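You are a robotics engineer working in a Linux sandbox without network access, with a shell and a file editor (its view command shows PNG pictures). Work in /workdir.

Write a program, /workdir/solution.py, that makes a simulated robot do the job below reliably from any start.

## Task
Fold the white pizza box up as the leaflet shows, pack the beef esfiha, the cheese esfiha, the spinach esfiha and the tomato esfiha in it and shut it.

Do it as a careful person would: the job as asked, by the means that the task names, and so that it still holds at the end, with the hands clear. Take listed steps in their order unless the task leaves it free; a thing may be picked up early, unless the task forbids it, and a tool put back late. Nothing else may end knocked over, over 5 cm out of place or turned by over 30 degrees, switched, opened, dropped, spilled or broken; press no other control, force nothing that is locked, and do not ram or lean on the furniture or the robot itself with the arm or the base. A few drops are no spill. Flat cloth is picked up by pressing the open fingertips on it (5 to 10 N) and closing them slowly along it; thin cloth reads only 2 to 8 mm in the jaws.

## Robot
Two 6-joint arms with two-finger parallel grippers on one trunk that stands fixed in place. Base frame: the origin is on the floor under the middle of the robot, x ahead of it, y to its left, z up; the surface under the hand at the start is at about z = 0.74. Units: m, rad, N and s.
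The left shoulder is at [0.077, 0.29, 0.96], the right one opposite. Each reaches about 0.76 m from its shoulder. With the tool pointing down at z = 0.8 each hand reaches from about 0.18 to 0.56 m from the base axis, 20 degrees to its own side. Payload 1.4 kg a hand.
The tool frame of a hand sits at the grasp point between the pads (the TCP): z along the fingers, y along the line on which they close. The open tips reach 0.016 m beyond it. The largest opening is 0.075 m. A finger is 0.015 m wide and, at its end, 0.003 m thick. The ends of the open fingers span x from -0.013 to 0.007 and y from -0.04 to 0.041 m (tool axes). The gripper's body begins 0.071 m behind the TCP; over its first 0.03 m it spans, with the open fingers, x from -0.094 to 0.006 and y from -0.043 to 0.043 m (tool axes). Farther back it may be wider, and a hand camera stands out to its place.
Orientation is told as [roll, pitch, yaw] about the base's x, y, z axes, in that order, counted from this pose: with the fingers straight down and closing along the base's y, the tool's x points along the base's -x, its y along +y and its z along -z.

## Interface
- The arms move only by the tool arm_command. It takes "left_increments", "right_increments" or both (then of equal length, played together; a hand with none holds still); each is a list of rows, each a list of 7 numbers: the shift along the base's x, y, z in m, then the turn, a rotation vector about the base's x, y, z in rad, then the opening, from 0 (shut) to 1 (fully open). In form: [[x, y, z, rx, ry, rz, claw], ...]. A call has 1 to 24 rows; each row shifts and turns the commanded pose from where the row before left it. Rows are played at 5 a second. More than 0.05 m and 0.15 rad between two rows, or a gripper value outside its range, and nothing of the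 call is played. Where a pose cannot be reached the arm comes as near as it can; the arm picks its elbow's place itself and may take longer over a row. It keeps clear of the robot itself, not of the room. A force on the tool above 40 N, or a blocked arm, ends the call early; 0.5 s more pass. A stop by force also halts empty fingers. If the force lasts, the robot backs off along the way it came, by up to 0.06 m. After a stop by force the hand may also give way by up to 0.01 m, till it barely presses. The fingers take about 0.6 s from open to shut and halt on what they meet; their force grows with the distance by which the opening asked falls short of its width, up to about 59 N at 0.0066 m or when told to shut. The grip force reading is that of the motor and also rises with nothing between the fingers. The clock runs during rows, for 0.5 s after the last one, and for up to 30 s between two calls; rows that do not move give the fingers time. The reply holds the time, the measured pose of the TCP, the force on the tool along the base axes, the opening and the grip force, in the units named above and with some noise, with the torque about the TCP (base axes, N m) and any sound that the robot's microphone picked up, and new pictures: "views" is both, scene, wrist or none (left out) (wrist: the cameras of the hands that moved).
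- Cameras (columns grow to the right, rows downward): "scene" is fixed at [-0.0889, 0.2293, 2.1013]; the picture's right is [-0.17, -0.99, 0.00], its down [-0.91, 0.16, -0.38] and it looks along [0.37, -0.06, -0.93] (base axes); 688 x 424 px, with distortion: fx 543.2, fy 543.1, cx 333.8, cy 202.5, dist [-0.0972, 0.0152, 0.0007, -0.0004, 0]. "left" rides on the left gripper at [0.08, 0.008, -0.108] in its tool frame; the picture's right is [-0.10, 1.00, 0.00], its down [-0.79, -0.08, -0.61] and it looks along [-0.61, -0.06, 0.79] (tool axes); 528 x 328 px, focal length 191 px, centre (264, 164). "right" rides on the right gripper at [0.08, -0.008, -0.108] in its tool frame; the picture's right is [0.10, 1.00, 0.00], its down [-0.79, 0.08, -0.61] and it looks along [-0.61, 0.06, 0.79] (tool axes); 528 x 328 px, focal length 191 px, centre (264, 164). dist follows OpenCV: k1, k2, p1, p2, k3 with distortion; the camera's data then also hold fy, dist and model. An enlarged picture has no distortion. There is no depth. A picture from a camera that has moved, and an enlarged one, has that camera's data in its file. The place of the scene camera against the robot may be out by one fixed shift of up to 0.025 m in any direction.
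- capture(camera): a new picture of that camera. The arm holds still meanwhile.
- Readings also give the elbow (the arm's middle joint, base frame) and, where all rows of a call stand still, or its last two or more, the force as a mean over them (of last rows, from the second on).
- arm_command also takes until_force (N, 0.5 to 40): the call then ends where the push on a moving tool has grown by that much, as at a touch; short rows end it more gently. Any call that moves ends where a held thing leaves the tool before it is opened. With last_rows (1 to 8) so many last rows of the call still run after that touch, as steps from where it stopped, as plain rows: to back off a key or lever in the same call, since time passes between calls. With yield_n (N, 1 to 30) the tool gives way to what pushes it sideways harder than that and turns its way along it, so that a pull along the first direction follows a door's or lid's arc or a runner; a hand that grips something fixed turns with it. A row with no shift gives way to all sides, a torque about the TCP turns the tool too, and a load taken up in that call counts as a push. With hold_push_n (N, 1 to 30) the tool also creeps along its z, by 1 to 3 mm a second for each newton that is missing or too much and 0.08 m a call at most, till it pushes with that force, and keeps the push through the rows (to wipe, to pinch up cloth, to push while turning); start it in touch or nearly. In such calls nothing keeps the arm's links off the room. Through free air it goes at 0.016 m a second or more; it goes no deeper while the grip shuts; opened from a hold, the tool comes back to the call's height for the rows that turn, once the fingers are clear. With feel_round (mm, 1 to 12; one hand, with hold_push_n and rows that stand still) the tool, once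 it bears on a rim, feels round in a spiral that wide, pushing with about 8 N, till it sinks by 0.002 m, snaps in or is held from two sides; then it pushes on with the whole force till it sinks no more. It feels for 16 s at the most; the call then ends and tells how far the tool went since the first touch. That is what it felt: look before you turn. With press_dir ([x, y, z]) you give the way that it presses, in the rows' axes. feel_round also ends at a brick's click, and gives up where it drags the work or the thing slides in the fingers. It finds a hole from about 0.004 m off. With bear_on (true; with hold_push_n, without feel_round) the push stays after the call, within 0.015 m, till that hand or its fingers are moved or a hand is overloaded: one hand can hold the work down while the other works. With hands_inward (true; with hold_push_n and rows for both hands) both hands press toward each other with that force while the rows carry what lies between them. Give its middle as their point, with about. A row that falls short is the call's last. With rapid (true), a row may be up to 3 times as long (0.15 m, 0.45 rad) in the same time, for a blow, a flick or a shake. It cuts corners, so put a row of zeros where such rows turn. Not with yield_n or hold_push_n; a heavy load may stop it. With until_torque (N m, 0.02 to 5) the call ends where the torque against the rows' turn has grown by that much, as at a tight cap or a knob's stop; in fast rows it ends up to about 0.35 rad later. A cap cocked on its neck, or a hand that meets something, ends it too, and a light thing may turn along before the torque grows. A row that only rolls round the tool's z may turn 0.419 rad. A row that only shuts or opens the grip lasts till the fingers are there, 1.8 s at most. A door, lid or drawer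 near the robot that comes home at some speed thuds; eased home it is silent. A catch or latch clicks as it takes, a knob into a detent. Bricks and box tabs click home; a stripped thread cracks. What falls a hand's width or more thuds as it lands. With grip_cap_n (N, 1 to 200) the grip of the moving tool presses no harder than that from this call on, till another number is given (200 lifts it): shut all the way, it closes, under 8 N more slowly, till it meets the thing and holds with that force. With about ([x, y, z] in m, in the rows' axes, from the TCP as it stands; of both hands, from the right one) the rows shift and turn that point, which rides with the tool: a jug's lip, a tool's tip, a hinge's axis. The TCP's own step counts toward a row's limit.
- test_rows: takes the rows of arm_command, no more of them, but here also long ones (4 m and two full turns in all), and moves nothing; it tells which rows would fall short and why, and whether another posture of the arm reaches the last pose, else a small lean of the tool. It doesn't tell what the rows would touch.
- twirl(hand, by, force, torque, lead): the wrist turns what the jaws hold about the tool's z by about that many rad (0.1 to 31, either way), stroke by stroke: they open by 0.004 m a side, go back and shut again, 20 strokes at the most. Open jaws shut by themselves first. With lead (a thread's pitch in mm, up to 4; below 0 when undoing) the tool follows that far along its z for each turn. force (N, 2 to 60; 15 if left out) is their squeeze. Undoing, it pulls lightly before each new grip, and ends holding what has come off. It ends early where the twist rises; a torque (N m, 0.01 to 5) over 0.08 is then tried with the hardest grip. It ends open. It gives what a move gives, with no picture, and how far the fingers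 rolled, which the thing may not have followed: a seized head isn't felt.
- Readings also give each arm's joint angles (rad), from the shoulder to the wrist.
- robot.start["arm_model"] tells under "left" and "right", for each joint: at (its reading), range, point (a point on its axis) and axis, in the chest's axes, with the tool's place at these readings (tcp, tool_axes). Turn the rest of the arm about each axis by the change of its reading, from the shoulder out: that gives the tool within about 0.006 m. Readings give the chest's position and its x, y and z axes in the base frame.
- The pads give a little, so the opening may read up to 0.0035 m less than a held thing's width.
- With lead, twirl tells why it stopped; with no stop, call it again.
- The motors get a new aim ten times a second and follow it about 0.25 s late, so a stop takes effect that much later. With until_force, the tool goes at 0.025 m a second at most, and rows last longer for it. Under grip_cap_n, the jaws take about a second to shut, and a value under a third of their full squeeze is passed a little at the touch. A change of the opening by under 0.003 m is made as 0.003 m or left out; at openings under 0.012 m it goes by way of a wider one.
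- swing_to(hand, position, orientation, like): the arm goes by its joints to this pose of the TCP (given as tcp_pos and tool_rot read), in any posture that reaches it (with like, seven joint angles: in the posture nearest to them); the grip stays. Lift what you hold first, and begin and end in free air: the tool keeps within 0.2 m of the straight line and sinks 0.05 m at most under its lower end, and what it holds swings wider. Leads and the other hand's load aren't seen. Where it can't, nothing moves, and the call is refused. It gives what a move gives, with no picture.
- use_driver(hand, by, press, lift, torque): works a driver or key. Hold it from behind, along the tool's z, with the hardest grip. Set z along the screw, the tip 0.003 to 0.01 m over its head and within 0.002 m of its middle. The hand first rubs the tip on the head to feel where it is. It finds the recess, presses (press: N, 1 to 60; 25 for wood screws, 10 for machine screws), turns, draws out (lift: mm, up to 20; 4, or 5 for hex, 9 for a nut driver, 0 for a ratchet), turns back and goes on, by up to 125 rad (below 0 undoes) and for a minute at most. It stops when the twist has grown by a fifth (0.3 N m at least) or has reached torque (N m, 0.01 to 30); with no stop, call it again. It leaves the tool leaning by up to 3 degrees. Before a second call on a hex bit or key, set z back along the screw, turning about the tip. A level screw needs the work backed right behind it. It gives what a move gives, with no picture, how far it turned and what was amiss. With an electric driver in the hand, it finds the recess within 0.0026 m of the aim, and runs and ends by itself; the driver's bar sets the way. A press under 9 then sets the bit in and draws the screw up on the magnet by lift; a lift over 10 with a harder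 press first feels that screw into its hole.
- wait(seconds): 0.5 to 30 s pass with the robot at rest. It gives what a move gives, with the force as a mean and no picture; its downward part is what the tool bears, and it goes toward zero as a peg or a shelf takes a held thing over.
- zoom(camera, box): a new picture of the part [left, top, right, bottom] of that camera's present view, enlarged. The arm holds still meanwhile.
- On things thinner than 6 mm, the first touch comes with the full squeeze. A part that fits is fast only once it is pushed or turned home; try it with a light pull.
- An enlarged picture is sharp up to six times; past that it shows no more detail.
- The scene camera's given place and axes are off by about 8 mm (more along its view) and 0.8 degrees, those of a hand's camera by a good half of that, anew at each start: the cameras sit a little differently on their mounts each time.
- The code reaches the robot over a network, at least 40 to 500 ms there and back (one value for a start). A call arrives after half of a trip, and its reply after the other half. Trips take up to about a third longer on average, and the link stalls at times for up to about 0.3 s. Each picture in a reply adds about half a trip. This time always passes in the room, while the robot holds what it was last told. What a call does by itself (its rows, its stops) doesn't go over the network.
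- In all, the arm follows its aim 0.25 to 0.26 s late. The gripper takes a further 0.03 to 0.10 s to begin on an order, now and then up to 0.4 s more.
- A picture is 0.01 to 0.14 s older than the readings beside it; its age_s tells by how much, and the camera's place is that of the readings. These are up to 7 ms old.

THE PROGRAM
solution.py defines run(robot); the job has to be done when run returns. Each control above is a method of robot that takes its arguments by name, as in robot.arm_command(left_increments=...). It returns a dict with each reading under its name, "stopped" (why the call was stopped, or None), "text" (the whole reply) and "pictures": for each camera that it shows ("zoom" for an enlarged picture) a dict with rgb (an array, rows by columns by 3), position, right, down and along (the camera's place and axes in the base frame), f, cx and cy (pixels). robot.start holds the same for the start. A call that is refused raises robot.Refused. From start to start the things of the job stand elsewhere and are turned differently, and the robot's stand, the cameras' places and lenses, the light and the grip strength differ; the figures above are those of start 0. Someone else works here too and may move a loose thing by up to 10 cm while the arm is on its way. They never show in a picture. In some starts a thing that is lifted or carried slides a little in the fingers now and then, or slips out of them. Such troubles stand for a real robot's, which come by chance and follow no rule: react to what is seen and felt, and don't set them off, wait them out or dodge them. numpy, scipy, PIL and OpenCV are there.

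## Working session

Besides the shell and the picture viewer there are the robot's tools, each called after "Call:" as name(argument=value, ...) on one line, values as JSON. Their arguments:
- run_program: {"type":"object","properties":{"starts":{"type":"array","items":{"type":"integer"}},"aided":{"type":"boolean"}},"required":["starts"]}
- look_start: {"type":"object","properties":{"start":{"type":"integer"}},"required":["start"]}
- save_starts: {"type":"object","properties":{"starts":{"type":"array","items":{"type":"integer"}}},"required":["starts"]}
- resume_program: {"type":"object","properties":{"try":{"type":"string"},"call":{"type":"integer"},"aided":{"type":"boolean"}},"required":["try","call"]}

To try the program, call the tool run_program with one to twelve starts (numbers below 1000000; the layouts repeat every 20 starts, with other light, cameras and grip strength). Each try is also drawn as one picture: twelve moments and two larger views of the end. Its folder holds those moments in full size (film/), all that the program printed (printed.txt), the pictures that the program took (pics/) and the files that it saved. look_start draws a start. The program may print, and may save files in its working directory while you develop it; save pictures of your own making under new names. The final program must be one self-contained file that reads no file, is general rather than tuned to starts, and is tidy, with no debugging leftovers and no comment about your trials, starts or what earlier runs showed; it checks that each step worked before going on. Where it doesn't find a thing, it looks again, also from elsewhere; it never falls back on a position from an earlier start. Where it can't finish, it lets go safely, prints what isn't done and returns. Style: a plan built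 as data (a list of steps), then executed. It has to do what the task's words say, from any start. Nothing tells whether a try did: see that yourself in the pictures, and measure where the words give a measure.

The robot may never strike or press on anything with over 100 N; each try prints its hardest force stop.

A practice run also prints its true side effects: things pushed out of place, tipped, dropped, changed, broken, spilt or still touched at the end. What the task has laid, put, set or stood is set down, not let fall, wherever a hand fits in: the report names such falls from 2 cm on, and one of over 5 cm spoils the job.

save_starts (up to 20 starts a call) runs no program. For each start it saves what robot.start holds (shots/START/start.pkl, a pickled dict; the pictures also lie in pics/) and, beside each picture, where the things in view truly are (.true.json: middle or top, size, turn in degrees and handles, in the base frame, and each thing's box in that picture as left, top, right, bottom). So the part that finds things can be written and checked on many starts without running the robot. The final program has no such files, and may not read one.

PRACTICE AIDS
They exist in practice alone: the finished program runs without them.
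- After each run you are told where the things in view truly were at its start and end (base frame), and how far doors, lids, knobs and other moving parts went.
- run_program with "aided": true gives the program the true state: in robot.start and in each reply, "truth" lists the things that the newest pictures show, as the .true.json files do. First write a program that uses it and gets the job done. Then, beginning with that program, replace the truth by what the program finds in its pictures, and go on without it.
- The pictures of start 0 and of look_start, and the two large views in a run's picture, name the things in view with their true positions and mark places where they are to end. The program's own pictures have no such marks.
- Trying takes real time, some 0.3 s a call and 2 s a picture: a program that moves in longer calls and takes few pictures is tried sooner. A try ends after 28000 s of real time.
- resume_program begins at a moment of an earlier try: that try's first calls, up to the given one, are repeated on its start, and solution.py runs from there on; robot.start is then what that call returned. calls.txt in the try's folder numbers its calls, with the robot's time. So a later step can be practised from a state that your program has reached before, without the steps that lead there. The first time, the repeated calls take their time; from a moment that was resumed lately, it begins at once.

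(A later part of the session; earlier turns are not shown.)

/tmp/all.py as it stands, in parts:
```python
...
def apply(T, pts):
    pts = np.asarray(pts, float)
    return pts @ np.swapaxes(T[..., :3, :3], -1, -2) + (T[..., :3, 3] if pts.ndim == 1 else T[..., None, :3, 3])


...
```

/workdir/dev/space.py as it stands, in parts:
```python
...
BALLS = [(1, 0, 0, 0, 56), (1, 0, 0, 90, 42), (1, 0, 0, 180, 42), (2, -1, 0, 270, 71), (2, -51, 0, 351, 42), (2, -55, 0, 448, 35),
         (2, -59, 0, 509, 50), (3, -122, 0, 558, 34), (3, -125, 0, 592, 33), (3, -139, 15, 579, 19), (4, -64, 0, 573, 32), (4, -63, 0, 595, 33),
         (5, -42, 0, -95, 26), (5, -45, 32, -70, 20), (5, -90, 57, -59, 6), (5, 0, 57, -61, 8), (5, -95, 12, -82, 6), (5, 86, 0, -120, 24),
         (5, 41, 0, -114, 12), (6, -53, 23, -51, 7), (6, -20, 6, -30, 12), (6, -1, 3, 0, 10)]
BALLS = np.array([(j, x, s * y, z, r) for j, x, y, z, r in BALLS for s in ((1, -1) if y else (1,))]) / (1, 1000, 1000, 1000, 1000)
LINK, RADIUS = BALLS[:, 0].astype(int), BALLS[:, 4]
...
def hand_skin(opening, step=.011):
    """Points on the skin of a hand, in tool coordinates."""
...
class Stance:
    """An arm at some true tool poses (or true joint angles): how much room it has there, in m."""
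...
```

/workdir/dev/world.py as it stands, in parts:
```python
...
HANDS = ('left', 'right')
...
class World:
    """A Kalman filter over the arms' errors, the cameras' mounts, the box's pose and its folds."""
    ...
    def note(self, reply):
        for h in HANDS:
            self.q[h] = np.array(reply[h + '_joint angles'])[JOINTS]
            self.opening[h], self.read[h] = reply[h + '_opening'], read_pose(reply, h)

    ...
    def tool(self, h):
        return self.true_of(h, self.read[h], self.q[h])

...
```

```bash
cd /workdir/dev; cat rig.py devrig.py devlib.py
```

```text
from find import *

FLEX = vec(.06, .06, .06, .5, .5, .5) * DEG
PARK = {'left': pose(down(20), [.27, .45, .98]), 'right': pose(down(-20), [.27, -.42, .96])}


class Trouble(Exception):
    pass


class OutOfReach(Trouble):
    pass


class Rig:
    """Moves the hands to true poses and keeps the world model up to date."""

    def __init__(self, robot):
        self.robot, self.last = robot, robot.start
        self.world = World(robot.start)
        self.aim = {h: read_pose(robot.start, h) for h in HANDS}
        self.goal = {h: self.aim[h].copy() for h in HANDS}
        self.grip = dict.fromkeys(HANDS, WIDE)
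        self.push = dict.fromkeys(HANDS, vec(0, 0, 0))
        self.near, self.far, self.tray, self.food = 0, 1, None, {}
        self.holding, self.carrying, self.clicks = {}, (), 0

    def call(self, name, **kw):
        try:
            reply = getattr(self.robot, name)(**kw)
        except self.robot.Refused as refusal:
            raise Trouble(str(refusal)) from refusal
        if 'left_tcp_pos' in reply:
            self.last = reply
            self.world.note(reply)
        self.clicks += str(reply.get('heard')).count('click')
        return reply

    def command(self, h, T, force):
        ch = self.world.chain[h]
        return ch.forward(np.clip(pressing(self.world, h, ch.solve(T)[0], force), *(ch.range + (.015, -.015)).T))

    def play(self, paths, step=.03, turn=.12, carrying=False, **kw):
        """paths: hand -> list of (true pose, opening or None, force), played together."""
        rows, leg_of, start = {h: [] for h in paths}, [], dict(self.aim)
        for k, points in enumerate(zip(*paths.values())):
            legs = {}
            for h, (T, grip, force) in zip(paths, points):
                aim, grip = self.command(h, T, vec(*force)), self.grip[h] if grip is None else grip
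                legs[h] = aim[:3, 3] - self.aim[h][:3, 3], rotvec(aim[:3, :3] @ self.aim[h][:3, :3].T), self.grip[h], grip
                self.aim[h], self.goal[h], self.grip[h], self.push[h] = aim, T, grip, vec(*force)
            n = int(max(max(np.linalg.norm(s) / step, np.linalg.norm(r) / turn) for s, r, _, _ in legs.values())) + 1
            leg_of += [k] * n
            for h, (s, r, g0, g1) in legs.items():
                rows[h] += [[*(s / n).tolist(), *(r / n).tolist(), float(np.clip((g0 + (g1 - g0) * (i + 1) / n) / WIDE, 0, 1))] for i in range(n)]
        for i in range(0, len(leg_of), 24):
            reply = self.call('arm_command', **{h + '_increments': r[i:i + 24] for h, r in rows.items()}, **kw)
            short = {h: (i + int(k), float(m)) for h, k, m in re.findall(r'(left|right) hand out of reach.*?row (\d+).*?short by ([\d.]+) m', reply['text'])}
            if why := reply['stopped']:
                at = re.search(r'row (\d+)', why)
                at = min(i + (int(at[1]) - 1 if at else 23), len(leg_of) - 1)
                for h in rows:
                    self.aim[h], self.goal[h], self.push[h], self.grip[h] = self.world.read[h], self.world.tool(h), NONE, rows[h][at][6] * WIDE
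                if carrying or 'left the tool' not in why:
                    raise Trouble(why)
                return self.play({h: path[leg_of[at]:] for h, path in paths.items()}, step, turn, **kw)
            if any(m + np.linalg.norm(np.sum(rows[h][k:i + 24] + [[0] * 7], 0)[:3]) > .009 for h, (k, m) in short.items()):
                for h in rows:
                    played = np.array(rows[h][:min(short.values())[0]])
                    played[-1, :6] *= max(1 - short.get(h, (0, 0))[1] / (np.linalg.norm(played[-1, :3]) + 1e-6), 0)
                    self.aim[h], self.goal[h], self.grip[h] = reduce(nudged, played, start[h]), self.world.tool(h), played[-1, 6] * WIDE
                raise OutOfReach('a pose is out of reach')

    def go(self, h, T, grip=None, force=NONE, **kw):
        self.play({h: [(T, grip, force)]}, **kw)

    def tool(self, h):
        """The true pose of a tool, with the bending of the links under its load."""
        ch, T = self.world.chain[h], self.world.tool(h)
        J = ch.jacobian(ch.solve(T)[0], apply(T, TIP))
        bend = -J @ (FLEX * (self.push[h] @ J[:3]))
        return placed(rot(bend[3:]) @ T[:3, :3], TIP, apply(T, TIP) + bend[:3])

    def heading(self, h, at):
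        to = at - self.world.chain[h].points[0]
        return np.degrees(np.arctan2(to[1], to[0]))

    def stance(self, h, T=None, grip=None, force=NONE):
        return Stance(self.world, h, self.goal[h] if T is None else T, self.grip[h] if grip is None else grip, force=force)

    def others(self, leave=()):
        """Points on the leaflets' stands, the tray's rim and the esfihas."""
        pts = [grid([self.far + .02], np.arange(-.3, .7, .012), np.arange(TABLE + .008, 1.02, .012))]
        pts += [apply(self.tray, TRAY_RIM)] if self.tray is not None else []
        return np.vstack(pts + [at + FOOD_POINTS for name, at in self.food.items() if name not in leave])

    def cloud(self, *states, leave=()):
        """What stands up from the table: the card as it is and in these other states, and the other things."""
        W = self.world
        pts = np.vstack([card_cloud(W.base, {**W.angles, **state}, leave) for state in ({},) + states] + [self.others(leave)])
        return cKDTree(pts[pts[:, 2] > TABLE + 2 * CARD])

    def route(self, h, start, T, grip, arm):
        """Poses that lead from start to T (up, over by the joints, down) past the other arm, or None."""
        ch, cloud = self.world.chain[h], self.cloud()
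        ends = []
        for end in (start, T):
            home = unit((ch.points[0] - end[:3, 3]) * (1, 1, 0))
            steps = [(0, 0)] + [(up, back) for up in (.03, .065, .11, .17, .25) for back in (0, .3, .7)]
            shifts = np.array([up * (UP + back * home) for up, back in steps])
            S = Stance(self.world, h, moved(end, np.linspace(0, shifts, 9)), grip)
            room, things = np.minimum(S.own, S.gap_to_arm(arm)), S.gap_to_things(cloud, tips=-1)
            if end is T and room[0, 0] < -.006:
                return None
            free = room.min(0) > min(room[0, 0], .003) - .003
            free[0] = things[0, 0] > .02
            cost = np.linalg.norm(shifts, axis=1) + vec(*steps)[:, 1] * .1 + np.clip(min(things[0, 0], .01) - things.min(0), 0, 1) * 30
            ends.append([(S.q[-1, i], cost[i], room[-1, i]) for i in np.flatnonzero(free)])
        park = ch.solve(PARK[h])[0]
        ways = [(ca + cb + .3 * len(via), [qa] + via + [qb], min(ra, rb)) for qa, ca, ra in ends[0] for qb, cb, rb in ends[1] for via in ([], [park])]
        best = np.inf, None
        for cost, stops, room in sorted(ways, key=lambda way: way[0])[:120]:
            if cost > best[0]:
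                break
            q = np.vstack([np.linspace(p, r, int((np.abs(r - p) / (.07, .07, .1, .13, .13, .14)).max()) + 2)[1:] for p, r in zip(stops, stops[1:])])
            S = Stance(self.world, h, None, grip, np.r_[stops[:1], q])
            gap = min(S.body.min(), S.gap_to_arm(arm).min())
            if gap > min(room, .005) - .003:
                things = S.gap_to_things(cloud, tips=-1).min()
                cost += squeeze(max(gap, 0), .035) * .4 + squeeze(things, .02)
                if things > .003 and cost < best[0]:
                    best = cost, list(S.T) + [T]
        return best[1]

    def travel(self, **targets):
        """Takes hands to (pose, opening), one after the other, parking one or both in between where they would meet."""
        parks = [[]] + [[(h, (PARK[h], None)) for h in hands] for hands in (HANDS[:1], HANDS[1:], HANDS, HANDS[::-1])]
        for moves in [park + list(targets.items())[::order] for park in parks for order in (1, -1)[:len(targets)]]:
            at, grips, paths = dict(self.goal), dict(self.grip), []
            for h, (T, grip) in moves:
                grip = grips[h] if grip is None else grip
                path = self.route(h, at[h], T, max(grips[h], grip), self.stance(other(h), at[other(h)], grips[other(h)]))
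                if path is None or self.push[h].any():
                    break
                paths.append({h: [(p, grip if i else None, NONE) for i, p in enumerate(path)]})
                at[h], grips[h] = T, grip
            else:
                for path in paths:
                    self.play(path, step=.049, turn=.149)
                return
        raise Trouble('no clear way for the hands')

    def back_off(self):
        """Sets down what is carried, lets go, and draws the hands back."""
        for h in sorted(HANDS, key=lambda h: h in self.holding):
            pressed_down = self.holding.pop(h, [NONE])[0][2] < 0
            if self.carrying and .04 < self.last[h + '_opening'] < .062:
                place = min(self.carrying, key=lambda T: np.linalg.norm((T - self.goal[h])[:2, 3]))
                with suppress(Trouble):
                    self.play({h: [(moved(place, UP * z), None, NONE) for z in (max((self.goal[h] - place)[2, 3], 0), .004, 0)]})
            T, grip = self.tool(h), min(max(self.grip[h], self.last[h + '_opening'] + .012, .025), WIDE)
            ways = moved(T, vec(UP * .015 - T[:3, 2] * .035, UP * .04, (.02, 0, .035))[int(pressed_down):])
            with suppress(Trouble):
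                self.play({h: [(T, None, NONE)] * 2 + [(T, grip, NONE)] * 4})
            with suppress(Trouble):
                self.go(h, ways[np.minimum(self.stance(h, ways).own, .01).argmax()], grip_cap_n=200)
        self.carrying = ()

    def picture(self, h):
        """A view from a hand at rest. An idle hand's aim is drawn toward its reading, so that the two don't drift apart."""
        self.call('wait', seconds=.5)
        for hand in HANDS:
            read, aim = self.world.read[hand], self.aim[hand]
            off = np.r_[(read - aim)[:3, 3], rotvec(read[:3, :3] @ aim[:3, :3].T)]
            if not self.push[hand].any():
                self.aim[hand] = nudged(aim, off * np.clip(np.linalg.norm(off * (1, 1, 1, .2, .2, .2)) / .008, .2, 1))
        return self.world.view(h, self.call('capture', camera=h)['pictures'][h])

    def in_world(self, T):
        """Poses given in the box's axes (z from the table) as poses in the base frame."""
        return moved(self.world.base, -UP * CARD / 2) @ T
from devlib import *
from steps import *
import pickle, os, time
np.set_printoptions(linewidth=200, suppress=True, precision=1, legacy='1.25')
class DevRig(Worker):
    mute=('prise','felt','in','rise','roll','down','carry','tuck','home','twisted','over','see','locate','tips','place')
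    cheat=loud=False
    def __init__(self, robot, resume=None):
        self.log=[]; self.spent={}; self.n=0; self.known={}; self.out=open('trace.txt','w'); self.brief=open('brief.txt','w')
        if resume:
            d=pickle.load(open(resume,'rb'))
            class Fake: start=d['start']
            Job.__init__(self,Fake); self.robot=robot; self.start=d['start']
            for k,v in d['world'].items(): setattr(self.world,k,v)
            W=self.world
            if len(W.x)>STATES: k=np.r_[:60,66:len(W.x)]; W.x,W.P=W.x[k],W.P[np.ix_(k,k)]
            for k,v in d['rig'].items():
                if k not in('mute','things','carrying','loud'): setattr(self,k,v)
            if 'left_tcp_pos' in robot.start: self.last=robot.start; self.world.note(robot.start)
        else:
            Job.__init__(self,robot); self.start=robot.start
        self.reply=robot.start; self.t0=time.time()
    def p(self,*a,quiet=False):
        print(*a,file=self.out,flush=True)
        if not quiet: print(*a,file=self.brief,flush=True)
        if str(a[0]).startswith(('GAVE','TIME')) or self.loud and not quiet: print(*a)
    def mark(self,name):
        w={k:v for k,v in vars(self.world).items() if k not in('chain',)}
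        r={k:v for k,v in vars(self).items() if k not in('brief','spent','robot','world','log','start','out','reply','last','t0')}
        pickle.dump(dict(start=self.start,world=w,rig=r),open(f'state_{self.n}.pkl','wb')); self.p(f'== {name} @{self.n} {time.time()-self.t0:.0f}s')
    def call(self,name,**kw):
        W=self.world
        before=dict(x=W.x.copy(),P=W.P.astype('f4'),base=W.base.copy(),angles=dict(W.angles),seen_at=dict(W.seen_at)) if name in('capture','zoom') else None
        t=time.time(); r=Job.call(self,name,**kw); self.n+=1; self.spent[name]=self.spent.get(name,0)+time.time()-t
        self.log.append((self.n,name,{k:v for k,v in kw.items() if 'incr' not in k},{k:v for k,v in r.items() if k!='pictures'},before,r.get('pictures'),{h:a.copy() for h,a in self.aim.items()}))
        self.reply=r
        if r.get('stopped'): self.p('STOP',self.n,r['stopped'][:90])
        for line in r['text'].split('\n'):
            if any(w in line.lower() for w in('sound','click','thud','heard','out of reach')): self.p('HEARD',self.n,line.replace('hand out of reach, approached as far as the arm can','')[:100],quiet='reach' in line)
        for k,x in things(r).items():
            if 'esfiha' in k or k=='white pizza box':
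                c=vec(*x['centre']); d=c-self.known.get(k,c); self.known[k]=c
                if np.linalg.norm(d)>.012: self.p('MOVED',self.n,k[:11],np.round(d*1000),quiet=bool(self.carrying))
        return r
    def tip(self,h,point=TIP):
        return apply(inv(self.world.base)@self.tool(h),point)*1000+[0,0,1.5]
    def angs(self):
        old=getattr(self,'_angs',{}); new=true_angles(self.reply); ch={k:a for k,a in new.items() if abs(a-old.get(k,0))>1}
        self._angs={**old,**ch}; return ' '.join('%s=%d'%(k,round(a)) for k,a in ch.items())
    def off(self):
        B=true_box(self.reply); W=self.world
        return '' if B is None else np.r_[(W.base-B)[:2,3]*1000,np.degrees(rotvec(W.base[:3,:3]@B[:3,:3].T)[2])]
    def trace(self,tag,h,point,extra):
        q=tag in self.mute
        if tag=='food': extra=' '.join('%s%s'%(k[0],np.round((p-self.known.get(k+' esfiha',p))[:2]*1000)) for k,p in self.food.items())
        if tag=='table': extra='%.3f %.3f'%extra
        if h is None: self.p(self.n,tag,extra,self.off() if tag in('see','locate') else '',quiet=q); return
        self.p(self.n,tag,h[0],self.tip(h,point),'F',np.round(self.world.base[:3,:3].T@self.last[h+'_force']),extra,self.angs(),self.off(),quiet=q)
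    def survey(self,*a):
        r=Worker.survey(self,*a); W=self.world
        old=getattr(self,'_told',{}); T=true_angles(self.reply) or W.angles
        self.p(self.n,'box',np.round(np.r_[W.base[:2,3]*1000,np.degrees(rotvec(W.base[:3,:3])[2])]),self.off(),' '.join('%s=%d(%+d)'%(k,round(a),round(W.angles[k]-a)) for k,a in T.items() if abs(a-old.get(k,0))>2 or abs(W.angles[k]-a)>6)); self._told={**old,**T}
        if self.cheat: sync(self)
        return r
    def attempt(self,step,cost):
        self.mark(f'{step.words} {cost:.1f}'); Worker.attempt(self,step,cost)
    def go_on(self,first=None,last=99):
        try:
            if first is None: self.prepare()
            for stage in PLAN[first or 0:last]: self.take(stage)
            self.mark('end')
        except Trouble as e: self.p('GAVE UP',e)
        finally: self.save()
    def back_off(self):
        import sys; self.p(self.n,'BACK OFF',str(sys.exc_info()[1])[:80]); Worker.back_off(self)
    def save(self):
        self.p('TIME %.0f cpu %.0f sim %.0f'%(time.time()-self.t0,time.process_time(),self.last['time_s']),{k:round(v) for k,v in self.spent.items()})
        pickle.dump(self.log,open('log.pkl','wb'))
def sync(A):
    B=true_box(A.reply)
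    if B is not None: A.world.base=B
    A.world.angles.update(true_angles(A.reply))
def resumed(robot,run,n=None):
    import glob
    files=glob.glob(f'/workdir/runs/{run:03d}_*/state_{n if n else "*"}.pkl'); q=np.r_[robot.start['left_joint angles'],robot.start['right_joint angles']]
    def far(f):
        w=pickle.load(open(f,'rb'))['world']['q']; return np.abs(np.r_[w['left'],w['right']]-q[JOINTS+[7+j for j in JOINTS]]).max()
    f=min(files,key=far); A=DevRig(robot,resume=f); A.p('from',f,round(far(f),3)); A.angs(); return A
from world import *
TN={'left side':'sideN','right side':'sideF','left front ear':'fearN','right front ear':'fearF','left back ear':'bearN','right back ear':'bearF','front wall':'front','wall top':'top','inner wall':'inner','back wall':'back','lid':'lid','left lid wing':'wingN','right lid wing':'wingF','lid flap':'flap'}
def things(r):
    t=r.get('truth') or []
    return {x['name']:x for x in (t['things'] if isinstance(t,dict) else t)}
def true_angles(r):
    return {TN.get(k[16:],k[16:]):x['now'] for k,x in things(r).items() if 'now' in x}
def true_box(r):
    T=things(r)
    if 'white pizza box' not in T: return None
    b=T['white pizza box']; src=[[0,0]]; dst=[b['centre'][:2]]
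    for k,p in (('left side',(-.0915,0)),('right side',(.0915,0)),('front wall',(0,-.0966)),('back wall',(0,.0966))):
        if 'white pizza box '+k in T: src.append(p); dst.append(T['white pizza box '+k]['pivot'][:2])
    src=np.array(src,float); dst=np.array(dst); yaw=np.radians(b['yaw'])
    if len(src)>2:
        a=src-src.mean(0); c=dst-dst.mean(0)
        yaw=np.arctan2((a[:,0]*c[:,1]-a[:,1]*c[:,0]).sum(),(a*c).sum())
    t=dst.mean(0)-rot([0,0,yaw])[:2,:2]@src.mean(0)
    return box_pose(t[0],t[1],yaw)
def draw(fit_or_view, base=None, angles=None, found=None):
    v=fit_or_view; im=v.rgb.copy()
    im[v.hidden]=im[v.hidden]//2+np.uint8([0,0,60])
    rim=rim_in_view(v,base,angles)
    if len(rim['px']):
        off,clear=edge_offsets(v,rim,2)
        for p,o,c in zip(rim['px'],off,clear):
            cv2.circle(im,tuple(np.int32(np.round(p))),1,(0,220,0) if c>.3 and abs(o)<1.2 else (255,0,0),-1)
    return im
def sheet(ims,cols,path='/tmp/a.png',w=None):
    h,w0=ims[0].shape[:2]; w=w or w0; h=h*w//w0
    ims=[cv2.resize(i,(w,h),interpolation=cv2.INTER_AREA) for i in ims]
    while len(ims)%cols: ims.append(0*ims[0])
    cv2.imwrite(path,np.vstack([np.hstack(ims[i:i+cols]) for i in range(0,len(ims),cols)])[...,::-1])
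```

```bash
cd /workdir/dev; grep -E "^ *(96|110|135|136|159|160|188|189|698|700)[ :.]" ../runs/087_start72/calls.txt | cut -c1-100; cat > t89.py <<'EOF'
from devrig import *
import sys,glob
d=sys.argv[1]; ns=[int(a) for a in sys.argv[2:]]
S=pickle.load(open(sorted(glob.glob(f'/workdir/runs/{d}/state_*.pkl'))[0],'rb')); W=World(S['start'])
for k,v in S['world'].items(): setattr(W,k,v)
for n,name,kw,r,before,pics,aim in pickle.load(open(f'/workdir/runs/{d}/log.pkl','rb')):
    if before: W.x,W.base=before['x'],before['base']
    if 'left_tcp_pos' in r: W.note(r)
    if n in ns:
        St={h:Stance(W,h,W.tool(h),W.opening[h]) for h in HANDS}
        a,b=St['left'].balls[0],St['right'].balls[0]
        D=np.linalg.norm(a[:,None]-b[None],axis=-1)-RADIUS[:,None]-RADIUS
        i,j=np.unravel_index(D.argmin(),D.shape)
        sk={h:apply(W.tool(h),hand_skin(round(W.opening[h],3),.004)) for h in HANDS}
        print(n,'balls %.1f'%(D.min()*1000),BALLS[i]*[1,1e3,1e3,1e3,1e3],BALLS[j]*[1,1e3,1e3,1e3,1e3],'skins %.1f'%(cKDTree(sk['left']).query(sk['right'])[0].min()*1000),'maxx %.3f'%sk['left'][:,0].max(), 'body',[round(St[h].body*1000) for h in HANDS],'F',r['left_force'],r['right_force'],'q',np.round(r['left_joint angles'],2).tolist())
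EOF
python3 t89.py 087_start72 95 96 97 101 106 109 110 135 159 188 233
```

```text
96 167.2 s arm_command
110 195.6 s wait
135 260.3 s arm_command
136 268.9 s wait
159 326.4 s arm_command
160 335.1 s wait
188 399.7 s arm_command
189 408.4 s wait
698 1494.6 s arm_command
700 1497.7 s arm_command
95 balls 55.8 [  5.   0.  57. -61.   8.] [  5.   0. -57. -61.   8.] skins 38.0 maxx 0.644 body [322, 186] F [-3.0, -0.2, 9.8] [0.0, 0.8, 24.9] q [-0.07, 1.28, 0.0, 0.7, 1.26, 1.56, 1.66]
96 balls 56.1 [  5.   0.  57. -61.   8.] [  5.   0. -57. -61.   8.] skins 38.0 maxx 0.644 body [322, 186] F [-2.6, 0.5, 13.5] [-0.3, -0.3, 24.4] q [-0.07, 1.28, 0.0, 0.69, 1.27, 1.56, 1.66]
97 balls 48.0 [  5.   0.  57. -61.   8.] [  5.   0. -57. -61.   8.] skins 28.3 maxx 0.635 body [319, 191] F [10.5, 5.3, 7.8] [-9.6, -2.8, 25.8] q [-0.06, 1.21, 0.0, 0.84, 1.18, 1.55, 1.65]
101 balls 47.0 [  5.   0.  57. -61.   8.] [  5.   0. -57. -61.   8.] skins 42.3 maxx 0.627 body [298, 191] F [9.3, 7.7, 9.8] [-8.0, 0.1, 26.6] q [-0.14, 1.11, 0.0, 1.13, 0.93, 1.27, 1.77]
106 balls 48.4 [  5.   0.  57. -61.   8.] [  5.   0. -57. -61.   8.] skins 43.3 maxx 0.624 body [296, 191] F [14.5, 3.6, -3.2] [-8.0, -2.1, 26.5] q [-0.13, 1.03, 0.0, 1.19, 0.91, 1.3, 1.78]
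109 balls 39.1 [  5.   0.  57. -61.   8.] [  5.   0. -57. -61.   8.] skins 35.9 maxx 0.615 body [300, 188] F [17.3, 5.0, 9.0] [-3.2, -0.4, 26.1] q [-0.1, 0.91, 0.0, 1.43, 0.59, 1.35, 1.8]
110 balls 39.6 [  5.   0.  57. -61.   8.] [  5.   0. -57. -61.   8.] skins 36.4 maxx 0.615 body [300, 188] F [13.1, 4.3, 8.8] [-4.5, -1.8, 25.8] q [-0.1, 0.91, 0.0, 1.44, 0.59, 1.35, 1.8]
135 balls 30.5 [   5.   86.    0. -120.   24.] [   3. -125.    0.  592.   33.] skins 30.2 maxx 0.595 body [277, 181] F [9.3, 1.9, 6.7] [-5.4, -3.7, 26.1] q [-0.08, 0.95, 0.0, 1.38, 0.76, 1.33, 1.78]
159 balls 54.9 [   5.   86.    0. -120.   24.] [   3. -125.    0.  592.   33.] skins 61.3 maxx 0.589 body [267, 185] F [9.4, 2.6, 6.6] [-0.9, -0.4, 25.9] q [-0.17, 0.99, 0.0, 1.31, 0.87, 1.32, 1.73]
188 balls 83.8 [  5.   0.  57. -61.   8.] [  5. -90. -57. -59.   6.] skins 75.9 maxx 0.586 body [258, 193] F [9.2, 2.8, 6.5] [-5.2, -4.7, 25.7] q [-0.18, 0.96, 0.0, 1.37, 0.84, 1.32, 1.76]
233 balls 47.4 [  5. -90. -57. -59.   6.] [  5.   0.  57. -61.   8.] skins 49.5 maxx 0.593 body [268, 189] F [4.9, 3.0, 14.9] [-1.6, -2.0, 25.7] q [-0.04, 0.96, 0.0, 1.25, 0.98, 1.29, -1.19]
```

View /workdir/runs/087_start72/film/03_165s.png

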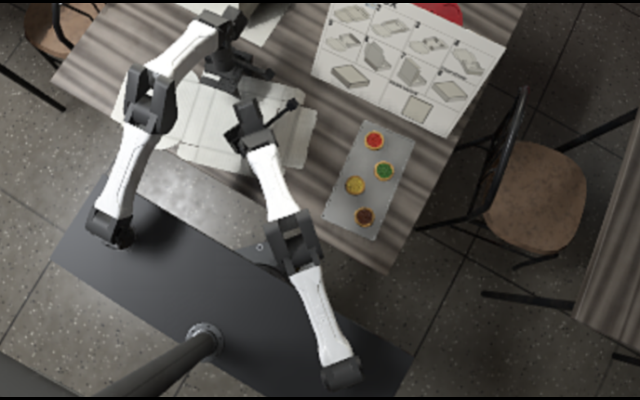

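```bash
cd /workdir/dev; awk '$1<=100' ../runs/087_start72/trace.txt | cut -c1-160 | head -40; cat world.py
```

```text
0 locate (0.97, 148, inf) [-68.  -89.  -15.7]
4 locate (0.97, 119, inf) [ 4.7 -5.7 -2.4]
8 locate (0.97, 119, inf) [ 1.9 -3.8 -0.8]
12 locate (0.99, 51, inf) [ 1.  -3.6 -0.7]
17 locate (0.93, 68, inf) [ 5.6  5.7 -0.6]
21 locate (0.94, 76, inf) [  4.6 -11.1  -1.4]
25 locate (0.91, 82, inf) [ 2.5 -7.8 -2.5]
29 locate (0.97, 113, inf) [ 5.4 -3.4 -0.5]
33 locate (0.93, 131, inf) [-3.  12.3  0.4]
37 locate (0.93, 78, inf) [-4.3  0.1 -1. ]
41 locate (0.95, 79, inf) [-4.2  1.1 -0.8]
46 locate (0.95, 70, inf) [-3.6 -0.9 -0.4]
50 locate (0.94, 122, inf) [-3.4 -1.5 -0.2]
70 food s[-9.  3.] b[-8.  1.] c[-8.  2.] t[-10.   5.] 
82 table 0.297 0.706 
82 plan ('left', [0.55, 30.0], array([  0.,   1.,   5., -15.]), array([  6.2, -27.2])) 
87 see (0.96, 56) [-3.4 -1.8 -0.3]
90 felt r [ 12.9 -31.8   7.4] F [4. 3. 8.] [8.  7.2 4.4]  [-6.1 -0.5  0. ]
93 see (0.97, 57) [-6.1 -0.3  0. ]
96 felt l [149.3  -1.   11.2] F [-2.  1. 13.] [ 4.  11.3 15.1]  [-5.9 -0.4 -0. ]
97 in l [146.   -2.9   8. ] F [12.  2.  8.]   [-9.   1.4  0.3]
98 prise l [146.2  -3.    8.1] F [5. 4. 6.] [ 7.  -3.   5.5]  [-9.   1.4  0.3]
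99 prise l [146.1  -3.    7.7] F [12.  2.  7.] [ 6.9 -3.   3.8]  [-9.   1.4  0.3]
100 prise l [146.2  -2.8   7.4] F [9. 3. 8.] [ 7.  -2.8  3.1]  [-9.   1.4  0.3]
from vis import *

HANDS = ('left', 'right')
ARM = {'left': 0, 'right': 30}
BOX, FOLD, STATES = 60, 66, 66 + len(FOLDS)
PLAY = vec(.25, .12, .15, .3, .35, .3) * DEG
APEX = vec(.005, .001, .0155)
PLATFORM = vec(-.3, -.424, .798), vec(.139, .424, .85), .024


def other(h):
    return HANDS[h == 'left']


class World:
    """A Kalman filter over the arms' errors, the cameras' mounts, the box's pose and its folds."""

    def __init__(self, start):
        self.chain = {h: Chain(start, h) for h in HANDS}
        self.mount = {h: inv(read_pose(start, h)) @ View(start['pictures'][h]).given for h in HANDS}
        self.q = {h: self.chain[h].at.copy() for h in HANDS}
        self.seen_at = dict(self.q)
        self.opening = {h: .075 for h in HANDS}
        self.read = {h: read_pose(start, h) for h in HANDS}
        self.x = np.zeros(STATES)
        arm = np.r_[vec(1.3, 1.5, 1.5, 3, 1.5, 3) * DEG, vec(1, 1, 1, 1, 1, .7) * DEG, vec(0, .08, .15, 1, 2, 0) * DEG, PLAY, [.003] * 3, [.4 * DEG] * 3]
        self.P = np.diag(np.r_[arm, arm, np.zeros(STATES - BOX)] ** 2)
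        for h in HANDS:
            self.x[ARM[h] + 12:ARM[h] + 18] = vec(0, .1, .1, .4, -.5, 0) * DEG
            s, along = slice(ARM[h] + 24, ARM[h] + 27), self.mount[h][:3, 2]
            self.P[s, s] += np.outer(along, along) * .006 ** 2
        self.base = box_pose(.4, .15, 0)
        self.angles = dict.fromkeys(FOLDS, 0.)
        self.caution = 0

    def note(self, reply):
        for h in HANDS:
            self.q[h] = np.array(reply[h + '_joint angles'])[JOINTS]
            self.opening[h], self.read[h] = reply[h + '_opening'], read_pose(reply, h)

    def _terms(self, h, q):
        """How the joints' true angles depend on the state: offset, slope, sag under gravity, play."""
        ch = self.chain[h]
        F = ch.frames(q)
        P = [apply(f, p) for f, p in zip(F, ch.points)]
        masses = [(1.3, (P[1] + P[2]) / 2), (.9, (P[2] + P[3]) / 2), (.45, (P[3] + P[4]) / 2), (.4, P[5]), (.7, apply(F[5] @ ch.tool, [-.04, 0, -.1]))]
        load = [np.cross(sum(9.81 * m * (c - P[j]) for m, c in masses[max(j - 1, 0):]), F[j][..., :3, :3] @ ch.axes[j])[..., 2] for j in range(6)]
        return np.stack([np.ones_like(q), q - vec(.5, .7, 1.3, .9, 1.57, 0), np.stack(load, -1), np.ones_like(q)], -2)

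    def joint_error(self, h, q):
        return (self._terms(h, q) * self.x[ARM[h]:ARM[h] + 24].reshape(4, 6)).sum(-2)

    def true_of(self, h, T, q):
        """Where the tool truly is when it reads T at the joint angles q."""
        ch = self.chain[h]
        return ch.forward(q + self.joint_error(h, q)) @ inv(ch.forward(q)) @ T

    def tool(self, h):
        return self.true_of(h, self.read[h], self.q[h])

    def command_for(self, h, true):
        """The joint readings at which the joints truly stand at these angles."""
        return true - self.joint_error(h, true - self.joint_error(h, true))

    def camera_mount(self, h):
        return nudged(self.mount[h], self.x[ARM[h] + 24:ARM[h] + 30])

    def view(self, h, pic):
        """A hand's view, placed as well as is known, with the Jacobian of its pose. The joints' play is forgotten as they move."""
        v, q, i = View(pic), self.q[h], ARM[h]
        keep, s = np.exp(-np.abs(q - self.seen_at[h]) / .6 - .05), slice(i + 18, i + 24)
        self.seen_at[h] = q
        self.x[s] *= keep
        self.P[s] *= keep[:, None]
        self.P[:, s] *= keep
        self.P[s, s] += np.diag(PLAY ** 2 * (1 - keep ** 2))
        tool = self.true_of(h, v.given @ inv(self.mount[h]), q)
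        v.T = v.prior = tool @ self.camera_mount(h)
        v.A = np.zeros((6, STATES))
        v.A[:, i:i + 24] = np.tile(self.chain[h].jacobian(q + self.joint_error(h, q), v.T[:3, 3]), 4) * self._terms(h, q).ravel()
        v.A[:, i + 24:i + 30] = np.kron(np.eye(2), tool[:3, :3])
        v.hidden = self._robot_in(v, h)
        return v

    def _robot_in(self, v, own):
        """The part of a hand's view that the robot hides."""
        mask = np.zeros(v.gray.shape, 'u1')
        parts = [grid((.1, .165), (y, y + .09), (.775, .875)) for y in np.arange(-.45, .44, .09)]
        parts += [apply(self.tool(own), shape) for shape in hand_shapes(self.opening[own])[:-2]]
        h, ball = other(own), grid(*[(-.036, .036)] * 3)
        tool, ch = self.tool(h), self.chain[h]
        P = [apply(f, p) for f, p in zip(ch.frames(self.q[h] + self.joint_error(h, self.q[h])), ch.points)]
        parts += [apply(tool, shape) for shape in hand_shapes(self.opening[h])]
        parts += [np.r_[a + ball, b + ball] for a, b in zip(P, P[1:] + [apply(tool, [-.045, 0, -.15])])]
        for part in parts:
            px, depth = v.project(part)
            if (depth > .02).sum() > 2:
                hull = cv2.convexHull(np.int32(np.clip(px[depth > .02], -5000, 5000)))
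                cv2.fillConvexPoly(mask, hull, 1)
                cv2.polylines(mask, [hull], True, 1, int(np.clip(.007 * v.f / depth.max(), 3, 40)))
        return mask > 0

    def doubt(self, shift=0., turn=0., **folds):
        """Allows for the box having moved (m, degrees); folds: name=(angle, spread), in degrees."""
        self.P[[BOX, BOX + 1, BOX + 5], [BOX, BOX + 1, BOX + 5]] += vec(shift, shift, turn * DEG) ** 2
        for name, (angle, spread) in folds.items():
            i = FOLD + FOLDS.index(name)
            self.angles[name], self.P[i], self.P[:, i] = self.angles[name] if angle is None else angle, 0, 0
            self.P[i, i] = (spread * DEG) ** 2

    def fit(self, view, rounds, base=None, angles=None):
        """Fits a view, from the present belief or from another pose and other folds of the box, with so many rounds of search."""
        w, U = np.linalg.eigh(self.P)
        L, A = U * np.sqrt(np.maximum(w, 0)), np.vstack([view.A, np.eye(STATES)[BOX:]])
        noise = np.eye(len(A), 6) * ([.0003] * 3 + [.08 * DEG] * 3)
        fit = Fit(view, self.base if base is None else base, angles or self.angles, np.hstack([A @ L, noise]))
        fit.gain = L @ fit.basis[:, :STATES].T
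        return fit.search(rounds) if rounds else fit.refine()

    def accept(self, fit):
        fit.set(fit.z)
        self.x[:BOX] += (fit.gain @ fit.z)[:BOX]
        self.P = self.P - fit.gain @ (np.eye(len(fit.z)) - fit.cov) @ fit.gain.T
        self.base, self.angles = fit.base, fit.angles

    def correct(self, d, H, K):
        self.x[:BOX] += d[:BOX]
        self.base, self.P = nudged(self.base, d[BOX:]), self.P - K @ H @ self.P

    def touched(self, h, point, too_high, spread):
        """Learns from a point of a hand, in the base frame, that was believed higher than it is."""
        q, H = self.q[h], np.zeros((1, STATES))
        H[0, ARM[h]:ARM[h] + 24] = np.tile(self.chain[h].jacobian(q + self.joint_error(h, q), point)[2], 4) * self._terms(h, q).ravel()
        K = self.P @ H.T / (H @ self.P @ H.T + spread ** 2)
        self.correct(-K[:, 0] * too_high, H, K)

    def see_tips(self, h, pic):
        """Places the hand's camera against the open fingertips, seen before a bright ground."""
        v = View(pic, self.camera_mount(h))
        tips = (APEX + [0, self.opening[h] / 2, 0]) * vec((1, -1, 1), (1, 1, 1))
        seen = []
        for px in v.project(tips)[0]:
            x0, y0 = np.maximum(np.int32(px - 50), 0)
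            patch = v.gray[y0:y0 + 100, x0:x0 + 100]
            dark, light = np.percentile(patch, [2, 70])
            _, label = cv2.connectedComponents(np.uint8(patch < dark + .3 * (light - dark)))
            finger = label == label[-1, patch[-1].argmin()]
            top = np.flatnonzero(finger.any(1))[0]
            if top < 2 or light < 1.4 * dark:
                return
            seen += [x0 + np.nonzero(finger[top:top + 4])[1].mean(), y0 + top - .8]

        def shown(d):
            v.T = nudged(self.camera_mount(h), d)
            return v.project(tips)[0].ravel()
        s, d, H = slice(ARM[h] + 24, ARM[h] + 30), np.zeros(STATES), np.zeros((4, STATES))
        for _ in range(3):
            H[:, s] = np.array([(shown(d[s] + e) - shown(d[s])) / 1e-4 for e in np.eye(6) * 1e-4]).T
            K = self.P @ H.T @ np.linalg.inv(H @ self.P @ H.T + np.eye(4) * .7 ** 2)
            d = K @ (seen - shown(d[s]) + H @ d)
        if np.abs(seen - shown(d[s])).max() < 3:
            self.correct(d, H, K)
```

```bash
cd /workdir/dev; cat vis.py; cat replay.py
```

```text
from model import *


class View:
    """A picture with its camera; T is the present belief of the camera's pose."""

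    def __init__(self, pic, T=None):
        u, _, vt = np.linalg.svd(np.c_[pic['right'], pic['down'], pic['along']])
        self.given = pose(u @ vt, pic['position'])
        self.T = self.given.copy() if T is None else T
        self.f, self.c = float(pic['f']), vec(pic['cx'] - .5, pic['cy'] - .5)
        self.rgb = np.ascontiguousarray(pic['rgb'])
        self.size = vec(*self.rgb.shape[1::-1])
        self.gray = cv2.GaussianBlur(self.rgb.astype('f4').mean(2), (0, 0), .7) + 25
        self.hidden = np.zeros(self.gray.shape, bool)
        self._near = None

    def project(self, pts):
        q = apply(inv(self.T), pts)
        return q[..., :2] / np.maximum(q[..., 2:], 1e-3) * self.f + self.c, q[..., 2]

    def sees(self, px, depth, rim=3):
        ok = (depth > .02) & (px >= rim).all(-1) & (px < self.size - 1 - rim).all(-1)
        i = np.clip(px, 0, self.size - 1).astype(int)
        return ok & ~self.hidden[i[..., 1], i[..., 0]]

    def from_above(self, xs, ys, z):
        """The picture laid out on a level, a row for each x and a column for each y, and where it shows anything."""
        px, depth = self.project(grid(xs, ys, [z]).reshape(len(xs), -1, 3))
        return cv2.remap(self.rgb.astype('f4'), px.astype('f4'), None, cv2.INTER_LINEAR), self.sees(px, depth)

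    def nearness(self):
        """Distance to the nearest edge, for 16 directions of the way from bright to dark."""
        if self._near is None:
            g = np.log(cv2.GaussianBlur(self.gray, (0, 0), .8))
            gx, gy = cv2.Sobel(g, cv2.CV_32F, 1, 0) / 8, cv2.Sobel(g, cv2.CV_32F, 0, 1) / 8
            edge = (cv2.Canny(np.int16(gx * 4000), np.int16(gy * 4000), 50, 110, L2gradient=True) > 0) & ~self.hidden
            way = np.arctan2(-gy, -gx)
            self._near = np.array([cv2.distanceTransform(np.uint8(~(edge & (np.cos(way - a) > .92))), cv2.DIST_L2, 3)
                                   for a in np.arange(16) * np.pi / 8])
        return self._near


def _rim_points(step=.006):
    """Points along the panels' edges, the slots and the lid's printed ring: panel, place, outward direction, and the panel beyond a crease."""
    rows = []
    loops = [(k, p[3], 1) for k, p in PANELS.items()]
    loops += [('base', vec((a, -92), (b, -92), (b, -87.7), (a, -87.7)) / 1000, -1) for a, b in ((32, 68.2), (-68.2, -32))]
    loops += [('lid', (spin(UP, np.arange(0, 360, 7.2)) @ vec(r, 0, 0))[:, :2] + RING[:2], sign) for r, sign in ((.073, 1), (.077, -1))]
    for name, o, sign in loops:
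        nxt = np.roll(o, -1, 0)
        sign *= np.sign((o[:, 0] * nxt[:, 1] - o[:, 1] * nxt[:, 0]).sum())
        kin = [k for k, p in PANELS.items() if p[0] == name or k == PANELS[name][0]]
        for a, b in zip(o, nxt):
            length = np.linalg.norm(b - a)
            n = max(1, int(round(length / step)))
            out = sign * vec((b - a)[1], -(b - a)[0]) / length
            for t in (np.arange(n) + .5) / n if length > .004 else []:
                p = a + t * (b - a)
                beyond = [k for k in kin if inside(PANELS[k][3], p[None] + out * .0008)[0]] + [name]
                rows.append((name, [*p, 0], [*out, 0], beyond[0]))
    return map(np.array, zip(*rows))


def inside(outline, pts):
    a, b = outline, np.roll(outline, -1, 0)
    x, y = pts[:, :1], pts[:, 1:2]
    cross = (a[:, 1] > y) != (b[:, 1] > y)
    at = a[:, 0] + (y - a[:, 1]) * (b[:, 0] - a[:, 0]) / (b[:, 1] - a[:, 1] + 1e-12)
    return (cross & (x < at)).sum(1) % 2 == 1


RIM_PANEL, RIM_POINT, RIM_OUT, RIM_BEYOND = _rim_points()
RIM_CUT = RIM_PANEL == RIM_BEYOND
RIM_PRINT = np.linalg.norm(RIM_POINT - RING, axis=1) < .08


def lineage(name):
    return [] if name == 'base' else [name] + lineage(PANELS[name][0])


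RIM_MOVED_BY = np.array([[k in lineage(n) for k in FOLDS] for n in RIM_PANEL])


def card_along(poses, eye, pts):
    """For the ray from the eye through each point: where (1 = at the point) it meets each panel, or inf."""
    out = np.full((len(pts), len(poses)), np.inf)
    for j, (name, T) in enumerate(poses.items()):
        e, q = apply(inv(T), eye), apply(inv(T), pts)
        t = e[2] / (e[2] - q[:, 2] + 1e-12)
        hit = (t > 0) & inside(PANELS[name][3], e[:2] + t[:, None] * (q[:, :2] - e[:2]))
        out[hit, j] = t[hit]
    return out


def rim_points(base, angles, eye):
    """The card's cut edges, outer creases and print that can be seen from a place: which, where, their direction, and whether nothing lies behind."""
    poses = panel_poses(base, angles)
    P, out, up, next_up = np.zeros((4,) + RIM_POINT.shape)
    own = np.zeros((len(P), len(poses)), bool)
    for j, (name, T) in enumerate(poses.items()):
        m = RIM_PANEL == name
        P[m], out[m], up[m], next_up[RIM_BEYOND == name] = apply(T, RIM_POINT[m]), RIM_OUT[m] @ T[:3, :3].T, T[:3, 2], T[:3, 2]
        own[:, j] = m | (RIM_BEYOND == name)
    ray = P - eye
    i = np.flatnonzero(RIM_CUT & (~RIM_PRINT | (dot(ray, up) > .03)) | (dot(up, next_up) < .8) & (dot(ray, up) > np.maximum(dot(ray, next_up), 0)))
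    ray, out, up, own = ray[i], out[i], up[i], own[i]
    dist = np.linalg.norm(ray, axis=1)
    along = np.cross(up, out) * np.sign(dot(ray, up))[:, None]
    across = np.cross(along, ray)
    across /= np.linalg.norm(across, axis=1)[:, None]
    P = P[i] - up * (CARD / 2 * np.sign(dot(ray, up)))[:, None] + out * .001 * ~RIM_CUT[i, None]
    keep = ~((card_along(poses, eye, P - across * .0005) < 1 - .002 / dist[:, None]) & ~own).any(1)
    gap = (np.where(own, np.inf, card_along(poses, eye, P + across * np.maximum(dist / 64, .004)[:, None])).min(1) - 1) * dist
    keep &= gap > .006
    return [a[keep] for a in (i, P, along, np.isinf(gap) & RIM_CUT[i] | RIM_PRINT[i])]


def rim_in_view(view, base, angles):
    """The card's edges as this view should show them, with how they move with the camera, the box and its folds."""
    poses, eye = panel_poses(base, angles), view.T[:3, 3]
    rim = rim_points(base, angles, eye)
    px, depth = view.project(rim[1])
    i, P, along, free, px, depth = (a[view.sees(px, depth)] for a in rim + [px, depth])
    R = view.T[:3, :3]
    lens = (R.T[None, :2] - ((px - view.c) / view.f)[:, :, None] * R[:, 2]) * (view.f / depth)[:, None, None]
    along = np.einsum('nij,nj->ni', lens, along)
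    normal = along[:, ::-1] * [1, -1] / np.linalg.norm(along, axis=1)[:, None]
    I = np.eye(3)
    moves = [np.broadcast_to(-a, P.shape) for a in I] + [np.cross(P - eye, a) for a in I]
    moves += [np.broadcast_to(a, P.shape) for a in I] + [np.cross(a, P - base[:3, 3]) for a in I]
    for j, name in enumerate(FOLDS):
        T, (_, point, axis, _) = poses[name], PANELS[name]
        moves.append(np.cross(T[:3, :3] @ axis, P - apply(T, point)) * RIM_MOVED_BY[i, j:j + 1])
    crowd = cKDTree(px).query_ball_point(px, .003 * view.f / depth, return_length=True)
    return dict(px=px, normal=normal, free=free, panel=RIM_PANEL[i], weight=np.where(RIM_CUT[i], 1, .5) / crowd, J=lens @ np.stack(moves, -1))


def edge_offsets(view, rim, reach):
    """How far along its normal each rim point finds an edge, and how clear that edge is."""
    s = np.arange(-np.ceil(reach) - 2, np.ceil(reach) + 2.1, .5)
    n = rim['normal']
    at = rim['px'][:, None, None] + s[:, None, None] * n[:, None, None] + vec(-1.5, 0, 1.5)[:, None] * (n[:, ::-1] * [1, -1])[:, None, None]
    at = at.reshape(len(n), -1, 2).astype('f4')
    line = cv2.remap(view.gray, at, None, cv2.INTER_LINEAR, borderMode=cv2.BORDER_REPLICATE).reshape(len(n), -1, 3).mean(2)
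    blind = cv2.remap(np.uint8(view.hidden), at, None, cv2.INTER_NEAREST).reshape(len(n), -1, 3).any(2)
    drop, s = (line[:, :-4] - line[:, 4:]) / line.mean(1, keepdims=True), s[2:-2]
    drop = np.where(rim['free'][:, None], np.maximum(drop, -.4 * drop), np.abs(drop)) * ~blind[:, 2:-2]
    peak = np.zeros_like(drop, bool)
    peak[:, 1:-1] = (drop[:, 1:-1] >= drop[:, :-2]) & (drop[:, 1:-1] > drop[:, 2:])
    best = np.clip((np.sqrt(drop) * peak * np.exp(-(s / reach) ** 2)).argmax(1), 1, len(s) - 2)
    a, b, c = (drop[np.arange(len(n)), best + k] for k in (-1, 0, 1))
    clear = np.clip((b - .02) / .08, 0, 1) * peak[np.arange(len(n)), best]
    return s[best] + .25 * np.clip((a - c) / (a - 2 * b + c - 1e-9), -1, 1), clear


def best_places(view, places, pts, alongs, free, blur, count):
    """The poses, out of many, at which an outline lies best on the view's edges; no two of them alike."""
    pick = np.linspace(0, len(pts) - 1, 90).astype(int)
    gains = []
    for part in np.array_split(places, len(places) // 4000 + 1):
        px, depth = view.project(apply(part, pts[pick]))
        along = view.project(apply(part, pts[pick] + alongs[pick] * .002))[0] - px
        way = np.round(np.arctan2(-along[..., 0], along[..., 1]) * 8 / np.pi).astype(int) % 16
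        x, y = np.moveaxis(np.clip(px, 0, view.size - 1).astype(int), -1, 0)
        near = np.minimum(view.nearness()[way, y, x], np.where(free[pick], np.inf, view.nearness()[way - 8, y, x]))
        gains.append(((.7 - np.minimum(near * depth / view.f / blur, 1)) * view.sees(px, depth)).sum(1))
    gain, best = np.concatenate(gains), []
    for _ in range(count):
        best.append(places[gain.argmax()])
        gain[np.abs((places - best[-1])[:, :2, [0, 3]] / (10, 1)).max((1, 2)) < 1.5 * blur] = -np.inf
    return best


def nudged(T, d):
    return pose(rot(d[3:6]) @ T[:3, :3], T[:3, 3] + d[:3])


class Fit:
    """Fits a camera's pose, the box's pose and its folds to the edges in a view.
    spread: a square root of the prior covariance, with 6 rows for the camera, 6 for the box and one for each fold."""

    def __init__(self, view, base, angles, spread):
        self.view, self.base0, self.angles0 = view, base, vec(*[angles[k] for k in FOLDS])
        u, s, vt = np.linalg.svd(spread, full_matrices=False)
        self.S, self.basis = (u * s)[:, s > 1e-5], vt[s > 1e-5]
        self.set(np.zeros(self.S.shape[1]))

    def set(self, z):
        self.z, d = z, self.S @ z
        self.view.T, self.base = nudged(self.view.prior, d), nudged(self.base0, d[6:])
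        self.angles = dict(zip(FOLDS, self.angles0 + np.degrees(d[12:])))

    def rim(self):
        rim = rim_in_view(self.view, self.base, self.angles)
        return {**rim, 'J': rim['J'] @ self.S}

    def refine(self, reaches=(8, 6, 4, 3, 2.5, 2, 2)):
        """Draws the card's edges onto those in the view, from ever closer. share: the part of them that is found."""
        for reach in reaches:
            rim = self.rim()
            if not len(rim['px']):
                self.score, self.share, self.cov = 0, 0, np.eye(len(self.z))
                return self
            off, clear = edge_offsets(self.view, rim, reach)
            J, weight, step = np.einsum('ni,nij->nj', rim['normal'], rim['J']), rim['weight'], np.zeros(len(self.z))
            for scale in (1, .6, .35, .3):
                w = weight * clear / (1 + ((off - J @ step) / (scale * reach)) ** 2) ** 2 / max(1, reach / 2) ** 2
                H = J.T @ (J * w[:, None]) + np.eye(len(step))
                step = np.linalg.solve(H, J.T @ (w * off) - self.z)
            self.set(self.z + step)
        hit = clear * np.exp(-(off - J @ step) ** 2 / 1.5)
        self.share, self.cov = hit @ weight / weight.sum(), np.linalg.inv(H)
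        self.score = (hit - .35) @ weight - .5 * self.z @ self.z
        return self

    def with_folds(self, guess):
        """The same fit, taken on from other angles of some folds."""
        fit = copy(self)
        fit.angles0 = self.angles0 + vec(*[guess.get(k, a) - a for k, a in self.angles.items()])
        fit.set(self.z)
        return fit.refine((6, 4, 3, 2.5, 2, 2))

    def among(self, guesses):
        """The fit for the best of some guesses, the first one being favoured, with its lead over those that are unlike it."""
        fits = [self.with_folds(guess) for guess in guesses]
        best = max(fits, key=lambda fit: fit.score + 2 * (fit is fits[0]))
        unlike = [fit.score for fit in fits if any(abs(fit.angles[k] - best.angles[k]) > 30 for k in guesses[0])]
        best.lead = best.score - max(unlike, default=-np.inf)
        return best

    def misses(self, zs, blur, rng):
        """For many guesses at once: how far, on the whole, the card's edges lie from any in the view."""
        rim, near = self.rim(), self.view.nearness()
        if not len(rim['px']):
            return 0
        pick = rng.permutation(len(rim['px']))[:120]
        at = rim['px'][pick] + np.einsum('nij,sj->sni', rim['J'][pick], zs - self.z, optimize=True)
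        way = np.round(np.arctan2(*rim['normal'][pick].T[::-1]) * 8 / np.pi).astype(int) % 16
        x, y = np.clip(at, 0, self.view.size - 1).astype(int).transpose(2, 0, 1)
        d = np.minimum(near[way, y, x], np.where(rim['free'][pick], np.inf, near[way - 8, y, x]))
        return np.where(self.view.sees(at, np.ones(x.shape), 0), np.minimum(d / blur, 1), .75).mean(1)

    def search(self, rounds):
        """The best of the fits that start from the belief itself and from some random searches over the whole spread."""
        rng, best = np.random.default_rng(0), (self.refine().score, self.z)
        for _ in range(rounds):
            self.set(np.zeros(len(self.z)))
            zs = rng.normal(size=(1500, len(self.z)))
            for blur in (14, 10, 7, 5, 4, 3):
                top = zs[np.argsort((zs ** 2).sum(1) / 400 + self.misses(zs, blur, rng))[:40]]
                self.set(top[:5].mean(0))
                zs = top[rng.integers(0, 40, 1500) * rng.integers(0, 40, 1500) // 40]
                zs = zs + rng.normal(size=(1500, 40)) @ (top - top.mean(0)) * .09 + .03 * rng.normal(size=zs.shape)
            self.set(top[0])
            best = max(best, (self.refine().score, self.z), key=lambda found: found[0])
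        self.set(best[1])
        return self.refine((2,))
from devrig import *
import glob, copy
def looks(runs):
    for r in runs:
        for d in sorted(glob.glob(f'/workdir/runs/{r:03d}_*')):
            yield from looks_in(d,r)
def looks_in(d,r=0):
    if not os.path.exists(d+'/log.pkl'): return
    S=sorted(glob.glob(d+'/state_*.pkl'))
    s=int(d.split('start')[1]); start=pickle.load(open(S[0],'rb'))['start'] if S else pickle.load(open(f'/workdir/shots/{s}/start.pkl','rb'))
    last=None
    for e in pickle.load(open(d+'/log.pkl','rb')):
        n,name,kw,rep,before,pics=e[:6]
        if 'left_tcp_pos' in rep: last=rep
        if name=='capture' and before is not None and last is not None:
            W=World(start); W.note(last)
            for k,v in before.items(): setattr(W,k,copy.deepcopy(v))
            W.P=W.P.astype(float)
            if len(W.x)>STATES: k=np.r_[:60,66:len(W.x)]; W.x,W.P=W.x[k],W.P[np.ix_(k,k)]
            yield r,n,W,kw['camera'],pics[kw['camera']],rep
```

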